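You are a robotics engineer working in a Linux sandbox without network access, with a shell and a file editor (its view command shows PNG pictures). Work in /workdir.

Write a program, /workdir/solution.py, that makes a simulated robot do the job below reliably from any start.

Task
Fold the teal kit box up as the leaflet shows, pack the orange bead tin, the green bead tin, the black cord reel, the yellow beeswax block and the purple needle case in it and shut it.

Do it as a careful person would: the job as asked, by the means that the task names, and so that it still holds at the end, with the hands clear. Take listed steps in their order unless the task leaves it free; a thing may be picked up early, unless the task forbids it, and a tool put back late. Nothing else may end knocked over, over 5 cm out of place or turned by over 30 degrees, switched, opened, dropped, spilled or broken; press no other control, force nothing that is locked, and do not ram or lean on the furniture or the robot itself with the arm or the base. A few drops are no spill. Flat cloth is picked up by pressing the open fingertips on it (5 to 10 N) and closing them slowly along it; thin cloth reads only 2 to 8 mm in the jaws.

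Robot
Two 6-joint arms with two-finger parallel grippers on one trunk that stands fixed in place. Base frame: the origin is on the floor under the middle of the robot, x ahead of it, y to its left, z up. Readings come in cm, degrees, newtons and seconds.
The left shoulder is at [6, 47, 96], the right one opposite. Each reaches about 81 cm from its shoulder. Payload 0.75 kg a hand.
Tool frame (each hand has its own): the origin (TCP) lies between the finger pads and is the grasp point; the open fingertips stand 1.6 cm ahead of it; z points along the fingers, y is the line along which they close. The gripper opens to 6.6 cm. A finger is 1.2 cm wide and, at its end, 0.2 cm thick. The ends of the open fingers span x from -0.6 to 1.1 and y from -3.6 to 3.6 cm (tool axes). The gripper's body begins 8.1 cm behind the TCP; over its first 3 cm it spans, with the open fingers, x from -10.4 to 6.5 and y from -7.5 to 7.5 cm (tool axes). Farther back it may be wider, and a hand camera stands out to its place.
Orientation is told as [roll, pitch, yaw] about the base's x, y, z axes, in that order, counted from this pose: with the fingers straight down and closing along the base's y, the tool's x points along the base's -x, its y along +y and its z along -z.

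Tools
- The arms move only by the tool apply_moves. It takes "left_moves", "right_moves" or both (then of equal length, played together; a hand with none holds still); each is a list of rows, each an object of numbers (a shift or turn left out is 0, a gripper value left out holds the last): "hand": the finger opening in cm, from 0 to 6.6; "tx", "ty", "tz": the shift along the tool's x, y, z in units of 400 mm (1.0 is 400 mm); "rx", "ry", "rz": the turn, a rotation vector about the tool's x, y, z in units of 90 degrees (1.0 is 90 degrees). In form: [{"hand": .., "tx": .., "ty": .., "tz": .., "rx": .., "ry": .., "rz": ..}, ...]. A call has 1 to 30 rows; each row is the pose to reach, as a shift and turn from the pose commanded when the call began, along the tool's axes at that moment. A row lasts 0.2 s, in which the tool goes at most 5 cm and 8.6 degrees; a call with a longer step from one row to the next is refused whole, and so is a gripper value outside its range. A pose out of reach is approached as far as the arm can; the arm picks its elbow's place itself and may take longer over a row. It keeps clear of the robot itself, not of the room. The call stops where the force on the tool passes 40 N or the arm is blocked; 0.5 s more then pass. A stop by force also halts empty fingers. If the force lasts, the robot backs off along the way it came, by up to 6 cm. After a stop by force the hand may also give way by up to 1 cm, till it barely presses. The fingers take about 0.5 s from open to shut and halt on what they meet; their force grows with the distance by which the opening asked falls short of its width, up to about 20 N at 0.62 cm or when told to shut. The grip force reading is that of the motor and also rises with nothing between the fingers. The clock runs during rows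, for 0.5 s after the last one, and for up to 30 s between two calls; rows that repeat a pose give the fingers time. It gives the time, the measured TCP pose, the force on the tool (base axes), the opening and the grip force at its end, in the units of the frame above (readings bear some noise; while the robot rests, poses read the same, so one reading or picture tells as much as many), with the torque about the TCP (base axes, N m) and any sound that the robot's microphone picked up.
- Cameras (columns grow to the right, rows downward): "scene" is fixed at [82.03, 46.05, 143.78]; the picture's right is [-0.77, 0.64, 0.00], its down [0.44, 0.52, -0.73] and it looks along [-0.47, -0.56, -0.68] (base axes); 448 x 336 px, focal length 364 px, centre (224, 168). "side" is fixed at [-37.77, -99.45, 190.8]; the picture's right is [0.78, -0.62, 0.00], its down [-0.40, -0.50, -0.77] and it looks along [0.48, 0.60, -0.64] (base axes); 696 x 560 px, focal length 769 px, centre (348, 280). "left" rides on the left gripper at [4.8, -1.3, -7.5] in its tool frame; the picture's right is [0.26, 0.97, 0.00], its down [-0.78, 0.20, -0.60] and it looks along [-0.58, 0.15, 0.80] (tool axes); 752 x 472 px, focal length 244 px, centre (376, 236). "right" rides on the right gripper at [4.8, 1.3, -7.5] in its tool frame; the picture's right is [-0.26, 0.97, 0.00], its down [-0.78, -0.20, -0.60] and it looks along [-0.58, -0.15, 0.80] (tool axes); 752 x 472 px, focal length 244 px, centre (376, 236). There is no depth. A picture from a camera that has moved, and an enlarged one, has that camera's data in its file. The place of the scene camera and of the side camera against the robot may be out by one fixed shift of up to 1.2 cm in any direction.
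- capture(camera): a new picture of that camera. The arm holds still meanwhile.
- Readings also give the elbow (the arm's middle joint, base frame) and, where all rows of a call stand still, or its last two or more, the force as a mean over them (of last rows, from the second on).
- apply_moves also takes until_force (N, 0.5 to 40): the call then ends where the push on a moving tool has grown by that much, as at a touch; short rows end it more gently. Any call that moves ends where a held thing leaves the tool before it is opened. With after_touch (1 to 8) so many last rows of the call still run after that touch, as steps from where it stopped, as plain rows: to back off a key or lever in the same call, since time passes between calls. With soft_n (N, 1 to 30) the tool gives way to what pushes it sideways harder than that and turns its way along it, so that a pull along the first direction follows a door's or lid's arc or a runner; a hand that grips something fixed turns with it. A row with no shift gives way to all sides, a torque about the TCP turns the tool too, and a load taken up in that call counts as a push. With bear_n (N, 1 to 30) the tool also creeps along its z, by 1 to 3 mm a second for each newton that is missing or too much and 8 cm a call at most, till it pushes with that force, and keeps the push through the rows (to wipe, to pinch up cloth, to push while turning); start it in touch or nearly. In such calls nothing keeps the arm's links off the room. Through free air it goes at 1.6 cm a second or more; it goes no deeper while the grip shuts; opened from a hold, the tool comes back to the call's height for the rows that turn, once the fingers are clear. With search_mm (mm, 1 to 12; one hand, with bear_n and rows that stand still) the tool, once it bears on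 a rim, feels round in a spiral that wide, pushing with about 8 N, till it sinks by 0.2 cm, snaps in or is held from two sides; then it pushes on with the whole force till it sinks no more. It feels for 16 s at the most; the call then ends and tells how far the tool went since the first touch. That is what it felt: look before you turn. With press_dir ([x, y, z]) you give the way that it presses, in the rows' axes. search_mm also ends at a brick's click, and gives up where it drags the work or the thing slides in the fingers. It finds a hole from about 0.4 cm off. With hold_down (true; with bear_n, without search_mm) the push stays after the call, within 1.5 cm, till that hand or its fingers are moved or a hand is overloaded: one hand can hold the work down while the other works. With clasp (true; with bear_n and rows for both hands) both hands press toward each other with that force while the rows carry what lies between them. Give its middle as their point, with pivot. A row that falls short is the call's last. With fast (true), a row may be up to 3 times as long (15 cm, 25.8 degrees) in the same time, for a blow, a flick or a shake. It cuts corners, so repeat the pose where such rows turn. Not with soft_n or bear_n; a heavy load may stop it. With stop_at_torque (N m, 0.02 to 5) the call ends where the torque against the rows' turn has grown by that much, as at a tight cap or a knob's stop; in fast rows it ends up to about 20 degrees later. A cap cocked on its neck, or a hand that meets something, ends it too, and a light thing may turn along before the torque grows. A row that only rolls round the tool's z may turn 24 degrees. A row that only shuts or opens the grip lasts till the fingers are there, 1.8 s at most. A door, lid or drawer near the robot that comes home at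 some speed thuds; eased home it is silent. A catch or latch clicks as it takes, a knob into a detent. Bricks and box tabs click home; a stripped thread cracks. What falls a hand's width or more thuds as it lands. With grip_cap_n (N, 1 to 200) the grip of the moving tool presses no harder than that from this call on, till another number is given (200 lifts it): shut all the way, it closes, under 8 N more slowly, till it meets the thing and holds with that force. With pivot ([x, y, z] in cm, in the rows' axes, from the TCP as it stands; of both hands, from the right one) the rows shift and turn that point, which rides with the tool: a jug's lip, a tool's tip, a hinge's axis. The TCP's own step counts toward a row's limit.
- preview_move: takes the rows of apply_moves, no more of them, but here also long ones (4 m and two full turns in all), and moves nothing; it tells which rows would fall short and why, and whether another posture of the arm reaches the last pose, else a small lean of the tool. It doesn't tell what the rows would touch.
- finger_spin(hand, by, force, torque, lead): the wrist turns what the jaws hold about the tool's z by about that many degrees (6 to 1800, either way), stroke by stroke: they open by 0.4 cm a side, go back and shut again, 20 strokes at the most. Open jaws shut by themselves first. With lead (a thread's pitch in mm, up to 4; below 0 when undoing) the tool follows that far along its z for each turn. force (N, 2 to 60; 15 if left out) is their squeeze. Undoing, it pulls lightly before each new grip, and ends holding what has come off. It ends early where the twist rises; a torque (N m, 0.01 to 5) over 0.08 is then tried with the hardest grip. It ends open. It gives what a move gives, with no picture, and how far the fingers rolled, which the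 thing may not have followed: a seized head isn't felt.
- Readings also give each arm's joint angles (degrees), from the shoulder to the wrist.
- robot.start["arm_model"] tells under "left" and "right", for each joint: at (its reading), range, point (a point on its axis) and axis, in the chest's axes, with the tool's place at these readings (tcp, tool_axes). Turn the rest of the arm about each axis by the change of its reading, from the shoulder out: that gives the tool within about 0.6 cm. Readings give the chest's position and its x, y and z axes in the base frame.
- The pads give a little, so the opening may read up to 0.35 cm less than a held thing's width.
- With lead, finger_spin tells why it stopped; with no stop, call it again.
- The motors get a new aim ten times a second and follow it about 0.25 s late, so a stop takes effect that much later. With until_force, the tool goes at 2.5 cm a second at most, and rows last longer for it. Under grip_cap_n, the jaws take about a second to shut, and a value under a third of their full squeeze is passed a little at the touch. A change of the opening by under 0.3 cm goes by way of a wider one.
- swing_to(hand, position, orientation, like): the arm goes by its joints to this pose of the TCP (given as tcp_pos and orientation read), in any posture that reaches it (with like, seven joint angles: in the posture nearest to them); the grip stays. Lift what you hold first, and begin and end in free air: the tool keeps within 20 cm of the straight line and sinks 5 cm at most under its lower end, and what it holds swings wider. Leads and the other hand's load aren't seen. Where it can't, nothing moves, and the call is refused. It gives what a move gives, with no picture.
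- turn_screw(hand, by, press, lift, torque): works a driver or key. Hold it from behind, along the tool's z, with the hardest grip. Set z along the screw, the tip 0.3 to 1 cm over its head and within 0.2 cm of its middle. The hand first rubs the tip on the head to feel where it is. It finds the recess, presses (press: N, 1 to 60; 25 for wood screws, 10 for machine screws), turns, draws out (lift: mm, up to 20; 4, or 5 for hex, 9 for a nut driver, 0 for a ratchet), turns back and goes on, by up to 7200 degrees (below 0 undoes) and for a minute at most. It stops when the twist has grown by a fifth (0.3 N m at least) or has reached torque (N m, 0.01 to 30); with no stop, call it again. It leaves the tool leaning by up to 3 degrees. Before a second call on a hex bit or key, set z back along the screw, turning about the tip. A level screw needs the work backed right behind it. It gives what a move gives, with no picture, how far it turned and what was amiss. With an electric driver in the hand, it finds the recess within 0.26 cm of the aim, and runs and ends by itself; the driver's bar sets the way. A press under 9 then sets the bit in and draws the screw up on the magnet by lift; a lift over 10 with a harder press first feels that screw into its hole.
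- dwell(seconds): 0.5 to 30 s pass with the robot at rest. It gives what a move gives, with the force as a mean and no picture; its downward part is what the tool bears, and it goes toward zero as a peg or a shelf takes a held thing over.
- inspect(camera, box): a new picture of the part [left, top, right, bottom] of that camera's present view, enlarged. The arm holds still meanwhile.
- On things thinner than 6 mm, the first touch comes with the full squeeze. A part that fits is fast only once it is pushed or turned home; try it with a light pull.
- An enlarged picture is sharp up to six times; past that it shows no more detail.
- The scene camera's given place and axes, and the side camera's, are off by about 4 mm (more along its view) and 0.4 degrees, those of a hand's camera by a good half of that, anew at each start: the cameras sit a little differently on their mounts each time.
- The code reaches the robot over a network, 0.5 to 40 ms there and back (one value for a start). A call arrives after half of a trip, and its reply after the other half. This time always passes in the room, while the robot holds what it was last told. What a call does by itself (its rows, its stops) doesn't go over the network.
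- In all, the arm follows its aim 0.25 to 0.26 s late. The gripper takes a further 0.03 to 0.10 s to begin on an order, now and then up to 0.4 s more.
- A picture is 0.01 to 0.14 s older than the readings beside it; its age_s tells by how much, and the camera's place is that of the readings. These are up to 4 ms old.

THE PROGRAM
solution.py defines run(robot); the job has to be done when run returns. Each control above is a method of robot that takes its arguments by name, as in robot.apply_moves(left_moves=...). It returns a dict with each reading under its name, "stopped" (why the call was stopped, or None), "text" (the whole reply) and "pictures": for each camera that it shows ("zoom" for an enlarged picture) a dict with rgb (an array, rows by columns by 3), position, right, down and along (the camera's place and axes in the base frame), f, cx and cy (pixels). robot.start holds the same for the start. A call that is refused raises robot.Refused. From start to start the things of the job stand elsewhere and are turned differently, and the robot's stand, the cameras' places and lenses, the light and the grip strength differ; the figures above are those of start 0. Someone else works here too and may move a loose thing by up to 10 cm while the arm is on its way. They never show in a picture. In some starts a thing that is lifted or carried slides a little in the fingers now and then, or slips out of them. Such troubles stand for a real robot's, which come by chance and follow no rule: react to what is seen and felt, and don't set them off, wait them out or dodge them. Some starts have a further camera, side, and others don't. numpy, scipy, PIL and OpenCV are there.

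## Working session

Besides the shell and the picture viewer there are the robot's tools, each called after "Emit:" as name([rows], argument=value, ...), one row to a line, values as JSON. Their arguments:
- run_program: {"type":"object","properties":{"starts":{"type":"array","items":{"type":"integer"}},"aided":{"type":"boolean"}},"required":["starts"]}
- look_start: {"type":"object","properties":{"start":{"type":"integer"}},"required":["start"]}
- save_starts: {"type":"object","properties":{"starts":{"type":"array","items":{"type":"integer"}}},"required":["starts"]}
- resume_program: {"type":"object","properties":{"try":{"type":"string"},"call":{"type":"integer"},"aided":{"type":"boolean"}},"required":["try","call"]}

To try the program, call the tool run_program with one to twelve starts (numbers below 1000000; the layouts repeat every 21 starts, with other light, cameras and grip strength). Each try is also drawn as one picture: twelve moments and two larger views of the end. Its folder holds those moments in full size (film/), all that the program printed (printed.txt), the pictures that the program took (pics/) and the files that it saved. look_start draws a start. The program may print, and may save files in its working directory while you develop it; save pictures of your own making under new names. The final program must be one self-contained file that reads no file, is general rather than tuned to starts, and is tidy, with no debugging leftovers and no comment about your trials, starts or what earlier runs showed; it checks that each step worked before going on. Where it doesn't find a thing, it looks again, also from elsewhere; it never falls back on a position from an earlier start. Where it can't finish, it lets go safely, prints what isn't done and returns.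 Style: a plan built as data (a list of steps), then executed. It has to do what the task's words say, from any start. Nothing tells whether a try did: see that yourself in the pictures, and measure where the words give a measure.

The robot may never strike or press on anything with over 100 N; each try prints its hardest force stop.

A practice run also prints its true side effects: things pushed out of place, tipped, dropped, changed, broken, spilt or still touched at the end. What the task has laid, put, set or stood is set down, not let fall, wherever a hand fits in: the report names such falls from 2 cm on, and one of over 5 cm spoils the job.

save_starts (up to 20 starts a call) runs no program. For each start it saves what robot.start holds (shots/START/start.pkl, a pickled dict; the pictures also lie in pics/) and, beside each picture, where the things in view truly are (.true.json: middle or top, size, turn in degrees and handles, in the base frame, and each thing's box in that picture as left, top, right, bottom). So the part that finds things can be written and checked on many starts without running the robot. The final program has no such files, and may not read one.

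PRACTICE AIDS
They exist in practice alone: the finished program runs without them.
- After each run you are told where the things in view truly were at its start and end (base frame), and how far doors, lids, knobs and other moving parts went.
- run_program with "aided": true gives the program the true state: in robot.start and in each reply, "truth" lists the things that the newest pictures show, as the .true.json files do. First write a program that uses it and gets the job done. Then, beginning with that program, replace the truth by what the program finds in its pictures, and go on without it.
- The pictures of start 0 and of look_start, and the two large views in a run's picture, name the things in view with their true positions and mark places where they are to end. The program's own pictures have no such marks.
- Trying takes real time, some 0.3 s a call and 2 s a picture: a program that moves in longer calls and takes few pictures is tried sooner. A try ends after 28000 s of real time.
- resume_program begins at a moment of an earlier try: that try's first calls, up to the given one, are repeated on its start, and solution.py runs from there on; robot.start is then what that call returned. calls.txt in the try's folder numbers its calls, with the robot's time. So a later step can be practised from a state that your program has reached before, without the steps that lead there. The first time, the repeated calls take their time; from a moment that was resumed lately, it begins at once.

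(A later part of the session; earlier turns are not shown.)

```bash
cd /workdir && cat src/d_tasks.py
```

```text
# ---------------------------------------------------------------- the tasks

class Section:
    """The upright plane across a crease; a spot in it is (outward from the crease, above the table).

    At a positive tilt the hand leans inward and its outer finger is the higher one.
    `flip` is 1 or -1 and tells which way round the hand is turned.
    """

    def __init__(self, box, at, out, flip):
        self.box, self.origin, self.out, self.flip = box, box.at(*at), box.axes @ [*out, 0], flip

    def middle(self, spot, tilt, grip=None, press=0, offset=0):
        rot = turn(np.cross(self.out, UP) * tilt) @ aim_tool(-UP, -self.out * self.flip)
        return Way(self.origin + self.out * spot[0] + UP * spot[1], rot, TIPS + Y * self.flip * offset, grip, -UP * press)

    def inner(self, spot, tilt, width, press=0):
        return self.middle(spot, tilt, width, press, width / 2)

    def outer(self, spot, tilt, width, press=0):
        return self.middle(spot, tilt, width, press, -width / 2)

    def astride(self, inner, outer, press=0):
        line = np.subtract(outer, inner)
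        return self.middle(inner + line / 2, bearing(line), norm(line), press)

    def tips(self, arm):
        """Where the inner and the outer fingertip really are."""
        points = [arm.where(TIPS + Y * self.flip * side * arm.width / 2).point for side in (1, -1)]
        return (np.array(points) - self.origin) @ np.column_stack([self.out, UP])


def along_card(*links, face=CARD / 2):
    """The spot on the card's outer face at the end of (length, angle) links from a crease."""
    spot, direction = np.array([0, CARD / 2]), 0
    for length, angle in links:
        direction += angle
        spot = spot + length * heading(direction)
    return spot + face * heading(direction - 90)


SIDES = ('left', 'right')
UPRIGHT = 80  # only the tabs keep the front wall steeper than this
LOCKED = {'front wall': 89.5, 'wall top': 83, 'inner wall': 96,
          'left side': 89.5, 'right side': 89.5, 'left front ear': 90, 'right front ear': 90}


def sprung_back(peak):
    """The angle at which a crease comes to rest after it was bent this far."""
    return 0.58 * (peak - 13)


class Task:
    """Something to be done to the box, attempted until `done` holds for what the cameras show.

    `course` gives, for each arm, the waypoints that decide where the box has to stand,
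    and `outcome` the angles that the creases should have afterwards. Things in its way
    are put `ASIDE` so far from the middle of the workplace.
    """
    choices, outcome, tries = (1, -1), {}, 4
    KEEP_FREE, ASIDE = np.zeros((0, 3)), 43

    def course(self, box, choice):
        return {}

    def review(self, job):
        """Follows up the look after an attempt."""


class Fold(Task):
    """Turns a panel up and well past its goal, so that it springs back to it.

    That takes up to three goes: cracking the flat crease, turning the panel over in a pinch,
    and pressing it down farther than a pinching hand can lean.
    """
    tries, SPAN, STEEP, PINCHED, MARGIN = 10, 6.3, 42, 132, -0.45

    def __init__(self, name, at, out, length, peak, least):
        self.name, self.at, self.out, self.length = name, at, out, length
        self.peak, self.least, self.dwell = peak, least, 0
        self.outcome = {name: sprung_back(peak)}

    def angle(self, box):
        return sum(box[name] for name in self.outcome)

    def done(self, job):
        return self.angle(job.box) >= self.least

    def course(self, box, flip):
        section, length, pinched = Section(box, self.at, self.out, flip), self.length, min(self.peak, self.PINCHED)
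        return {'left': [section.outer((length + 1, 8), -4, self.SPAN), section.outer((length + 1, 0.3), -22, 4),
                         section.outer((length + 0.5, 0), -4, self.SPAN), section.inner((length - self.SPAN, CARD), self.STEEP, 5.6),
                         section.outer(along_card((length - 1.6, pinched)), pinched - 90, 0.3),
                         *[section.inner((-4.8, CARD), self.STEEP, 2.5)] * (self.peak > pinched)]}

    def attempt(self, job, flip):
        section, angle = Section(job.box, self.at, self.out, flip), self.angle(job.box)
        if angle < 17:
            self.crack(job, section, angle)
            return {self.name: 27}
        if angle < 55 or self.peak <= self.PINCHED:
            peak = self.turn_over(job, section, angle)
        else:
            peak = self.press_over(job, section, angle)
        if peak == self.peak:
            self.least, self.dwell = self.least - 2, min(30, self.dwell + 10)
        return {self.name: sprung_back(peak)}

    def crack(self, job, section, angle):
        """The inner finger holds the card down; the outer one bears on the edge and levers it up."""
        arm, span = job.left, self.SPAN
        edge = along_card((self.length, angle))[0]
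        reach, tilt = edge + 0.6, -2.4
        job.travel(arm, section.outer((reach, 8), -4.5, span))
        arm.move(section.outer((reach, 1), -4.5, span))
        arm.move(section.outer((reach, 0.15), -4.5, span), step=0.4, hold=1)
        arm.bear(section.outer((reach, 0), -4.5, span), press=2, hold=2)
        for nudge in (1.2, 0.5, 0.5, 0.5):
            if section.tips(arm)[1, 0] < edge:
                break
            arm.bear(*[section.outer((reach - nudge * t, 0), -4.5, span) for t in (0.3, 0.6, 1)], press=2, hold=2)
            reach -= nudge
        pin = (reach - span, CARD)
        arm.bear(section.outer((reach, 0), -3.4, span), section.inner(pin, tilt, span), press=10, hold=1)
        for steepest in (14, self.STEEP) if angle < 6 else (self.STEEP,):
            for _ in range(3):
                arm.bear(section.inner(pin, tilt, span), press=20, hold=3)
                step = np.diff(section.tips(arm)[:, 1])[0] + CARD - 0.02
                if abs(step) < 0.05:
                    break
                tilt -= np.clip(np.degrees(step / span), -1, 1)
            arm.bear(section.inner(pin, tilt, span).opened(edge + self.MARGIN), press=20, hold=5, grip_cap_n=12)
            job.note('shut', section.tips(arm))
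            behind = span - self.length
            arm.bear(*[section.inner((pin[0], CARD + 0.2 * sin(max(t, 0))), t,
                                     behind * cos(t) + np.sqrt(self.length ** 2 - (behind * sin(t)) ** 2)).opened(None)
                       for t in (*(tilt + np.arange(0.7, 3, 0.7)), *np.arange(2, steepest + 2.5, 2.5))], press=20, hold=4)
            job.note('tilt', section.tips(arm))
            pin = (section.tips(arm)[0, 0], CARD)
            if steepest < self.STEEP:
                arm.bear(section.inner(pin, steepest, WIDE), section.inner(pin, tilt + 1, WIDE), press=20, hold=1)
                span = WIDE
        arm.bear(arm.way.opened(None), press=5, hold=3)
        arm.bear(*[section.inner(pin, self.STEEP, width) for width in np.linspace(arm.width, WIDE, 6)], press=5)
        arm.rise(9)

    def turn_over(self, job, section, angle):
        """Scoops up the raised edge, pinches the panel, turns it and eases it back."""
        arm, edge, peak = job.left, along_card((self.length, angle)), min(self.peak, self.PINCHED)
        first = np.clip(angle + 35, 68, 90)
        low, tilt = max(0.3, edge[1] - 1.9 * sin(first)), first - 90
        hold_at = self.length - (edge[1] - low) / sin(first)
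        scoop = (edge[0] - (edge[1] - low) / np.tan(np.radians(first - 5)) - 0.2, low)

        def pinched(at_angle, force):
            return section.outer(along_card((hold_at, at_angle)), at_angle - 90, 0.3, force).opened(0)

        job.travel(arm, section.outer(edge + (1.5, 6), tilt, 4))
        arm.move(section.outer((edge[0] + 1.2, edge[1] + 3), tilt, 4), section.outer((edge[0] + 1, low + 1.2), tilt, 4))
        arm.move(section.outer((edge[0] + 0.6, low), tilt, 4), section.outer(scoop, tilt, 4), step=0.4, hold=1)
        job.note('scoop', section.tips(arm))
        arm.move(*[section.outer(scoop, tilt, width) for width in (3.1, 2.2, 1.4)],
                 section.outer(np.add(scoop, (0, 0.2)), tilt, 1).opened(0), hold=1, grip_cap_n=200)
        job.note('grip', section.tips(arm))
        arm.move(*[pinched(a, 3) for a in np.linspace(first, peak, 9)], hold=1)
        job.note('turned', section.tips(arm))
        if self.dwell and peak == self.peak:
            arm.wait(self.dwell)
        arm.move(*[pinched(a, 1) for a in np.linspace(peak, sprung_back(peak) + 8, 8)])
        arm.move(pinched(sprung_back(peak) + 8, 0).opened(4.5), hold=1)
        arm.rise(9)
        return peak

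    def press_over(self, job, section, angle):
        """The inner finger holds the card down far behind the crease; the outer one closes on the panel."""
        arm, edge, peak = job.left, along_card((self.length, angle)), self.peak
        pin = (max(edge[0] + 0.3 - WIDE, -5), CARD)
        angles = np.linspace(angle, peak, 80)
        edges = np.array([along_card((self.length, a)) for a in angles]) - pin
        up_pad = np.interp(angles, [angle, angle + 30], [edges[0, 1], 1.2])
        tilts = np.minimum(self.STEEP, bearing(edges.T) - np.degrees(np.arcsin(up_pad / norm(edges, axis=1))))
        by_pad = np.sum(edges.T * (heading(tilts) - 0.087 * heading(tilts + 90)), 0)
        by_tip = np.sum(edges.T * heading(angles - 90), 0) / np.maximum(0.5, cos(angles - 90 - tilts))
        widths = np.where(angles > tilts + 85, np.maximum(by_pad, by_tip), by_pad)
        rows = np.cumsum(np.maximum(abs(np.gradient(tilts)) / 2.5, abs(np.gradient(widths)) / 0.2))
        picks, narrowest = np.searchsorted(rows, np.arange(rows[-1], 0, -1)[::-1]), widths[-1] - 0.3
        grips = narrowest + np.floor(np.maximum(0, widths - 0.7 - narrowest) / 0.32) * 0.32

        above = section.outer((edge[0] + 0.6, 8), 0, WIDE)
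        job.travel(arm, above)
        arm.move(above, section.outer((edge[0] + 0.6, 1.5), 0, WIDE))
        arm.move(section.inner((pin[0], 0.45), 0, WIDE), step=0.5, hold=1)
        arm.bear(section.inner(pin, 0, WIDE), press=18, hold=3)
        arm.bear(section.inner(pin, 0, widths[0]).opened(grips[0]), press=18, hold=1, grip_cap_n=18)
        job.note('shut', section.tips(arm))
        arm.bear(*[section.inner((pin[0], CARD + 0.2 * sin(tilts[i])), tilts[i], widths[i]).opened(grips[i]) for i in picks],
                 press=18, hold=4)
        job.note('stroke', widths[-1], section.tips(arm))
        if self.dwell:
            arm.wait(self.dwell)
        pin = (section.tips(arm)[0, 0], CARD)
        arm.bear(arm.way.opened(None), press=10, hold=2)
        arm.bear(*[section.inner(pin, tilts[-1], width) for width in np.arange(WIDE, arm.width, -0.6)[::-1]],
                 section.inner(pin, 12, WIDE), press=10, hold=1)
        arm.rise(9)
        return peak


class WallTop(Fold):
    """Works the crease above the front wall, as only its spring drives the tabs into their slots later.

    The inner wall's own crease has to stay stiff for that, so the panel is pressed over by its edge, never pinched.
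    """
    tries, PINCHED, MARGIN, pressed = 14, 70, 0.5, False

    def __init__(self):
        super().__init__('wall top', (0, -10.7), (0, -1), 4.8, 122, 51)
        self.outcome = {'wall top': 56, 'inner wall': 0}

    def attempt(self, job, flip):
        section, angle = Section(job.box, self.at, self.out, flip), self.angle(job.box)
        self.pressed = angle > (33 if self.pressed else 22)
        if not self.pressed:
            self.crack(job, section, angle)
            return {'wall top': 10 + angle, 'inner wall': 0}
        self.press_over(job, section, angle)
        self.least -= angle > 42
        return self.outcome


class Ear(Task):
    """One fingertip stands on the base like a compass's point; the other sweeps the ear in."""
    tries, PIVOT = 7, (1.7, -4.0)
    SWEEP = densify([(136, 6.6, -16, 9), (105, 6.6, -16, 9), (80, 6.6, 3, 10), (76, 6.2, 6, 10), (66, 5.0, 13, 9),
                     (56, 3.7, 16, 9), (43, 2.0, 18, 8), (27, 0.6, 20, -4)], (5.1, 0.48, 5, 4.1))

    def __init__(self, side, end, least, dwell):
        self.name, self.least, self.dwell, self.closer = f'{side} {end} ear', least, dwell, 0
        self.corner = np.array([-1 if side == 'left' else 1, -1 if end == 'front' else 1])
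        self.outcome = {self.name: least + 3}

    def done(self, job):
        return job.box[self.name] >= self.least

    def ways(self, box, flip):
        inward, onward = box.axes @ X * -self.corner[0], box.axes @ Y * self.corner[1]
        pivot = box.at(*self.corner * (8.65, 6.1)) + inward * (self.PIVOT[0] - self.closer) + onward * self.PIVOT[1]
        ways = []
        for angle, width, lean, tilt in self.SWEEP:
            out, ahead = inward * cos(angle) + onward * sin(angle), inward * sin(angle) - onward * cos(angle)
            rot = turn(np.cross(out, UP) * tilt) @ turn(np.cross(UP, ahead) * lean) @ aim_tool(-UP, -out * flip)
            ways.append(Way(pivot + UP * (0.3 + 0.6 * abs(sin(lean))), rot, TIPS + Y * flip * width / 2, width))
        return ways

    def course(self, box, flip):
        ways = self.ways(box, flip)
        return {'left': [ways[0].shifted(UP * 8), *ways[::6], ways[-1]]}

    def attempt(self, job, flip):
        arm, angle = job.left, job.box[self.name]
        self.closer = min(0.7, 0.12 * (self.least + 3 - angle)) if angle > self.least - 7 else 0
        ways, begin = self.ways(job.box, flip), 0 if angle < 15 else min(10, int(angle / 9))
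        job.travel(arm, ways[begin].shifted(UP * 8))
        arm.move(ways[begin].shifted(UP * 1.5))
        arm.move(ways[begin], step=0.6, hold=1)
        arm.bear(ways[begin], press=20, hold=3)
        job.note('down', arm.where(ways[begin].tip).point - ways[begin].point)
        arm.bear(*ways[begin + 1:], press=20, hold=2)
        job.note('swept')
        if self.dwell:
            arm.wait(self.dwell)
        arm.bear(*ways[:14:-1], press=14)
        arm.rise(9)
        self.least, self.dwell = self.least - 1.5, min(30, self.dwell + 12)
        return self.outcome


class SteadiedTask(Task):
    """Work for the left hand at a crease, while the right hand holds the box down from the other end."""

    def hold(self, box):
        along = box.axes @ [0, sin(self.SLANT), -cos(self.SLANT)]
        rot = max((aim_tool(along, box.axes @ X * flip) for flip in (1, -1)), key=lambda rot: rot[2, 0])
        return Way(box.at(*self.HOLD_AT), rot, TIPS - X * 0.6, 3.5)

    def section(self, box, flip):
        return Section(box, self.CREASE, (0, np.sign(self.CREASE[1])), flip)

    def course(self, box, flip):
        hold = self.hold(box)
        return {'right': [hold.shifted(UP * 4 - 3 * hold.rot[:, 2]), hold], 'left': self.left_course(self.section(box, flip))}

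    def attempt(self, job, flip):
        arm, hold = job.right, self.hold(job.box)
        job.travel(arm, hold.shifted(UP * 4 - 3 * hold.rot[:, 2]))
        for _ in range(3):
            arm.settle(hold.shifted(UP * 0.8), within=0.08, tries=4)
            arm.move(hold.pushing(-UP * self.PRESS), hold=2)
< truncated lines 301-317 >
... 2])
            job.right.move(hold.shifted(UP * 0.8), clear, clear.shifted(np.array([0.3, -1, 0.2]) * aside), step=4)


class FrontTask(SteadiedTask):
    CREASE, HOLD_AT, SLANT, PRESS = (0, -6.4), (0, 3.9, CARD), -38, 13
    CHAIN = ('front wall', 'wall top', 'inner wall')


class RaiseFront(FrontTask):
    """Lifts the front wall by the inner wall, which stands up from its edge, till a fingertip fits under it."""
    name, outcome, tries = 'front wall', {'front wall': 30}, 5

    def done(self, job):
        return job.box['front wall'] > 19

    @staticmethod
    def pinch(section, wall, top, total, at=2.4, grip=0):
        return section.outer(along_card((4.3, wall), (0.65, top), (at, total - wall - top)), total - 90, 0.3).opened(grip)

    def left_course(self, section):
        return [self.pinch(section, 0, 55, 58, 8), self.pinch(section, 0, 55, 58), self.pinch(section, 62, 40, 106)]

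    def work(self, job, section):
        arm, (wall, top, inner) = job.left, (job.box[name] for name in self.CHAIN)
        total = wall + top + inner
        job.travel(arm, self.pinch(section, wall, top, total, 8).shifted(UP), alone=False)
        arm.move(*[self.pinch(section, wall, top, total, at, 3.5) for at in (6, 2.4)], hold=1)
        arm.move(self.pinch(section, wall, top, total), hold=2, grip_cap_n=200)
        job.note('grip', section.tips(arm))
        for poses in (((wall, total, 0), (25, 106, 3)), ((25, 106, 3), (62, 106, 5))):
            arm.move(*[self.pinch(section, w, top, t).pushing(-section.out * push) for w, t, push in densify(poses, (5, 6, 9))], hold=2)
            job.note('lifted', section.tips(arm))
        arm.move(*[self.pinch(section, w, top, t) for w, t in np.linspace((62, 106), (30, 30 + top + inner), 6)])
        arm.move(self.pinch(section, 30, top, 30 + top + inner, grip=4.5), hold=1)
        arm.rise(13)


class RollOver(FrontTask):
    """Pushes the front wall upright, rolls the inner wall over the ears and squeezes its tabs into their slots."""
    name, outcome, tries = 'inner wall', LOCKED, 7
    HINGE, LEAN, DEPTH = np.array([-0.45, 4.75]), -52, 0.6

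    def done(self, job):
        return job.box['front wall'] > UPRIGHT

    def left_course(self, section):
        return [*self.shove(section, 30)[::3], *[section.outer((0, height), 0, 3) for height in (self.DEPTH, 10)]]

    def shove(self, section, wall):
        """Waypoints on which the outer fingertip pushes a half-raised front wall upright."""
        fingers = heading(90 + self.LEAN)
        spot = along_card((4.3, wall)) - fingers * 0.9 if wall < 38 else along_card((3.4, wall))
        return [*[section.outer(spot + shift, self.LEAN, WIDE) for shift in ((1.2, 0) + 6 * fingers, (1.2, 0), (0, 0))],
                *[section.outer(along_card((3.4, angle)), self.LEAN, WIDE).pushing(-section.out * (angle - 30) / 15)
                  for angle in np.linspace(max(wall, 38) + 5, 90, 9)]]

    def rolling(self, section, direction, press):
        """The outer fingertip is on the front wall, the inner one on the inner wall, which points in a direction."""
        inner = self.HINGE + 3 * heading(direction)
        outer = np.array([np.interp(direction, [205, 235], [0.4, 0.1]), np.interp(direction, [160, 195, 235], [3.1, 2.2, 1.7])])
        return section.inner(inner, min(-8, bearing(outer - inner)), norm(outer - inner), press)

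    def work(self, job, section):
        arm, press, ways = job.left, 3, self.shove(section, job.box['front wall'])
        job.travel(arm, ways[0], alone=False)
        arm.settle(*ways[1:], within=0.3, tries=2, step=1.2)
        job.note('upright', section.tips(arm))
        arm.settle(*[section.outer(along_card((height, 89)), self.LEAN, width).pushing(-section.out * 2.5 - UP * 1.5)
                     for height, width in ((3.2, 6), (3.0, 5.4), (3.0, 4.9))], within=0.35, tries=2)
        job.note('closer', section.tips(arm))
        arm.trim = np.zeros(6)
        arm.move(self.rolling(section, 160, 1).pushing(-section.out * 2), step=0.6, angle=4, hold=1)
        for _ in range(14):
            direction = bearing(section.tips(arm)[0] - self.HINGE) % 360
            job.note('roll', direction, press, section.tips(arm))
            if direction > 231:
                break
            if direction < 145 or press > np.interp(direction, [160, 210], [7, 24]):
                raise Trouble("the inner wall doesn't come over")
            arm.move(self.rolling(section, direction + 13, press), step=0.5, angle=4, hold=1)
            press = min(20, press + 3 * (bearing(section.tips(arm)[0] - self.HINGE) % 360 < direction + 8))
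        return self.lock(job, section)

    def lock(self, job, section):
        """Rocks the squeezing hand, which lifts the tabs over the base till they drop into their slots."""
        arm = job.left
        arm.heard.clear()

        def clicks():
            return ' '.join(arm.heard).count('click')

        def squeezing(tilt, press, pull=0):
            way = section.outer((0.05, self.DEPTH), tilt, max(0.8, arm.width - 0.4)).opened(0)
            return way.pushing(section.out * pull - UP * press)

        arm.settle(section.outer((0.05, self.DEPTH), -5, 2.55, 4), within=0.3, tries=1, grip_cap_n=200)
        job.note('narrow', section.tips(arm))
        arm.move(squeezing(0, 2), hold=3)
        job.note('squeeze', section.tips(arm))
        for count in range(12):
            if clicks() > 1:
                break
            if arm.width > 1.1:
                arm.move(squeezing(-19, 3, min(7, 3 + count)), angle=4, hold=3 + count, grip_cap_n=200)
                job.note('lift', section.tips(arm))
                arm.move(squeezing(0, 3, min(7, 3 + count)), angle=4, hold=2)
            else:
                arm.move(squeezing(-3, 0), hold=3, grip_cap_n=7)
                job.note('ease', section.tips(arm))
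                arm.move(squeezing(3, 8), angle=2, hold=3)
            job.note('rock', section.tips(arm))
        arm.move(section.middle((-0.45, self.DEPTH + 0.4), 0, 4), hold=1, grip_cap_n=200)
        arm.rise(12)
        return self.outcome if clicks() else dict(zip(self.CHAIN, (52, 58, 45)))


class BackTask(SteadiedTask):
    CREASE, HOLD_AT, SLANT, PRESS = (-3.5, 6.4), (5.6, -5.95, 4.5), 54, 12


class RaiseBack(BackTask):
    """Lifts the lid by its flap till the back wall stands upright, and eases it back.

    No thing may lie behind the lid by then, as it would have to be carried high over it.
    """
    name, outcome, least = 'back wall', {'back wall': 42, 'lid': 2}, 30
    KEEP_FREE, ASIDE = grid_points((-39, 10), (27, 21), 3, 0).reshape(-1, 3), 0

    def done(self, job):
        return job.box['back wall'] >= self.least

    def review(self, job):
        """If only the lid has come up, an ear lies over the crease."""
        self.least -= 4
        if job.box['back wall'] < 15 < job.box['lid']:
            job.carry_out([Ear(side, 'back', min(86, job.box[f'{side} back ear'] + 4), 30) for side in SIDES], [self])

    @staticmethod
    def flap(section, lift, direction, at, grip=None):
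        return section.middle(along_card((16.15, lift), (at, direction - lift), face=0), direction - 90, grip)

    def left_course(self, section):
        return [self.flap(section, *pose) for pose in ((0, 58, 8), (0, 58, 1.9), (46, 98, 1.9), (100, 140, 1.9))]

    def work(self, job, section):
        arm, box = job.left, job.box
        lift = bearing(along_card((4.35, box['back wall']), (11.8, box['lid'])))
        direction = max(58, box['back wall'] + box['lid'] + box['flap'])
        job.travel(arm, self.flap(section, lift, direction, 8).shifted(UP * 2), alone=False)
        arm.move(self.flap(section, lift, direction, 5.5, 3), self.flap(section, lift, direction, 1.9, 3), hold=1)
        arm.move(self.flap(section, lift, direction, 1.9, 0), hold=2)
        job.note('grip', section.tips(arm))
        arm.move(*[self.flap(section, *pose, 1.9) for pose in np.linspace((lift, direction), (100, 140), 20)], hold=6)
        job.note('raised', section.tips(arm))
        arm.move(*[self.flap(section, *pose, 1.9) for pose in np.linspace((100, 140), (48, 101), 10)])
        arm.move(self.flap(section, 48, 101, 1.9, 4), hold=1)
        arm.move(self.flap(section, 48, 101, 8, WIDE))


class Shut(BackTask):
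    """Pushes the lid over from behind, pinches the flap in under it, leads it down into the box and presses it home.

    The flap is bent in by its edge while the lid stands steep, as the back wall would give way to anything else.
    A pinch is the flap's angle, how far from their crease the flap and the lid are touched,
    and how far the inner finger reaches past the flap's edge.
    """
    name, outcome, tries = 'lid', {'back wall': 89, 'lid': 93, 'flap': 86}, 5
    STEEP, PUSH, FIRST, HOLDING = 100, 2, (3.6, 2.7, 0.9), (122, 2.3, 2.6, 0)
    BENDING = ((90, 3.6, 2.9, 1.1), (114, 3.6, 3.0, 1.2), (120, 3.6, 3.0, 0), HOLDING)
    HOME = (((-11.9, 5.15), (-9.1, 6.0)), ((-12.8, 5.3), (-9.15, 5.4)), ((-12.9, 5.4), (-9.2, 4.6)))

    def done(self, job):
        return job.box['back wall'] > 78 and job.box['back wall'] + job.box['lid'] > 174 and job.box['flap'] > 45

    @staticmethod
    def links(box, direction):
        """The back wall and the lid when the lid is pushed round to a direction."""
        wall, lid = box['back wall'], box['lid']
        wall = min(90, wall + (direction - wall - lid) * 1.15 / (1 + 0.7 * (18 + lid) / (18 + wall)))
        return (4.35, wall), (11.8, direction - wall)

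    def pinch(self, section, direction, pinch=HOLDING):
        (flap, on_flap, on_lid, past), links = pinch, self.links(section.box, direction)
        outer = along_card(*links, (-on_lid, 0))
        line = outer - along_card(*links, (on_flap, flap))
        lean = np.degrees(np.arcsin(past / norm(line)))
        return section.outer(outer, bearing(line) + lean, norm(line) * cos(lean) - 0.087 * past, self.PUSH)

    def behind(self, section, direction):
        """The outer fingertip is behind the lid, and the flap between the open fingers."""
        links = self.links(section.box, direction)
        spot = along_card(*links, (-2.6, 0)) if direction > 90 else along_card(*links) - (0, 2.6)
        return section.outer(spot, np.interp(direction, [70, self.STEEP, self.STEEP + 40], [0, -44, -4]), WIDE)

    def left_course(self, section):
        return [self.behind(section, 42).shifted(UP * 9), *[self.behind(section, angle) for angle in (42, 70, self.STEEP)],
                *[self.pinch(section, self.STEEP, pinch) for pinch in self.BENDING[1::2]],
                *[self.pinch(section, angle) for angle in (144, 168)], section.astride(*self.HOME[-1])]

    def bend_flap(self, job, section, direction):
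        """Gets the flap and the lid between the fingertips, bent so far that they don't slip out."""
        arm, first = job.left, (np.clip(section.box['flap'] - 4, 35, 85), *self.FIRST)
        ways = [self.pinch(section, direction, pinch) for pinch in densify([first, *self.BENDING], (4, 0.17, 0.2, 0.17))]
        narrowest = ways[-1].grip - 0.15
        grips = narrowest + np.round((np.minimum.accumulate([way.grip for way in ways]) - narrowest - 0.05) / 0.32) * 0.32
        for part in np.array_split(np.arange(len(ways)), 6):
            arm.settle(*[ways[i].opened(grips[i]) for i in part], within=0.25, tries=1)
            job.note('bend', section.tips(arm))

    def lead(self, job, section, first, last):
        arm = job.left
        arm.settle(*[self.pinch(section, angle).opened(None) for angle in np.linspace(first, last, 7)], within=0.25, tries=1)
        job.note('lead', last, section.tips(arm))
        if arm.squeeze < 0.8 or norm(arm.where(arm.way.tip).point - arm.way.point) > 1:
            raise Trouble("the lid doesn't follow the fingers")

    def work(self, job, section):
        arm, first = job.left, job.box['back wall'] + job.box['lid']
        steep = max(self.STEEP, first + 12)
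        start = self.behind(section, first).shifted(section.out * np.interp(first, [70, 95], [1.4, 0.6]))
        job.travel(arm, start.shifted(-10 * start.rot[:, 2]), alone=False)
        arm.move(start)
        arm.settle(*[self.behind(section, angle) for angle in np.linspace(first, steep, 16)], within=0.15, tries=2)
        job.note('over', section.tips(arm))
        self.bend_flap(job, section, steep)
        self.lead(job, section, steep, 126)
        self.lead(job, section, 126, 144)
        self.leave(job, 18)
        self.lead(job, section, 144, 158)
        self.lead(job, section, 158, 168)
        for spots in self.HOME:
            arm.settle(section.astride(*spots, press=4), within=0.25, tries=1)
            job.note('home', section.tips(arm))
        arm.move(arm.way.shifted(-UP * 0.4).pushing(-UP * 11), hold=2)
        arm.wait(8)
        job.note('pressed', section.tips(arm))
        arm.move(arm.way.shifted(UP * 1.5).pushing(ZERO), hold=1)
        arm.rise(18)


class Pack(Task):
    """Puts a thing in its slot, by way of a nearer spot on the table if need be."""
    tries = 7

    def __init__(self, thing):
        self.thing, self.name = thing, thing.name

    def done(self, job):
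        return job.inside(self.thing)

    def attempt(self, job, _):
        x, y, angle = self.thing.slot
        slots = np.array([(*job.box.at(x, y)[:2], job.box.place[2] + angle + half, 0) for half in (0, 180)])
        if not job.transfer(self.thing, slots, CARD):
            spots = job.free_spots(self.thing, job.box.points(FACES))
            spots[:, 3] += norm(spots[:, :2] - (33, job.box.place[1] - 4), axis=1) / 2
            if not job.transfer(self.thing, spots, 0):
                raise Trouble(f'no hand can take the {self.name}')
        return {}

    def review(self, job):
        if self.thing not in job.spot({self.thing, *filter(job.inside, THINGS)}, job.views, 2.2):
            job.seek(self.thing)


def side_panel(side):
    sign = -1 if side == 'left' else 1
    return Fold(f'{side} side', (8.65 * sign, 0), (sign, 0), 4.35, 152, 83)


def wing(side):
    sign = -1 if side == 'left' else 1
    return Fold(f'{side} wing', (8.2 * sign, 18), (sign, 0), 3.55, 159, 87)


def make_plan():
    """The leaflet's steps and the packing; within a step the order is free."""
    return [
        ('raise the sides', [side_panel(side) for side in SIDES]),
        ('turn the ears in', [Ear(side, 'front', 73, 0) for side in SIDES] + [Ear(side, 'back', 85, 15) for side in SIDES]),
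        ('crease the wall top', [WallTop()]),
        ('raise the front wall', [RaiseFront()]),
        ('roll the inner wall over', [RollOver()]),
        ('turn the wings and the flap in', [wing(side) for side in SIDES]
         + [Fold('flap', (0, 22.55), (0, 1), 3.6, 110, 48)] + [Ear(side, 'back', 82, 20) for side in SIDES]),
        ('raise the back wall', [RaiseBack()]),
        ('pack the five things', [Pack(thing) for thing in THINGS]),
        ('shut the lid', [Shut()]),
    ]
```

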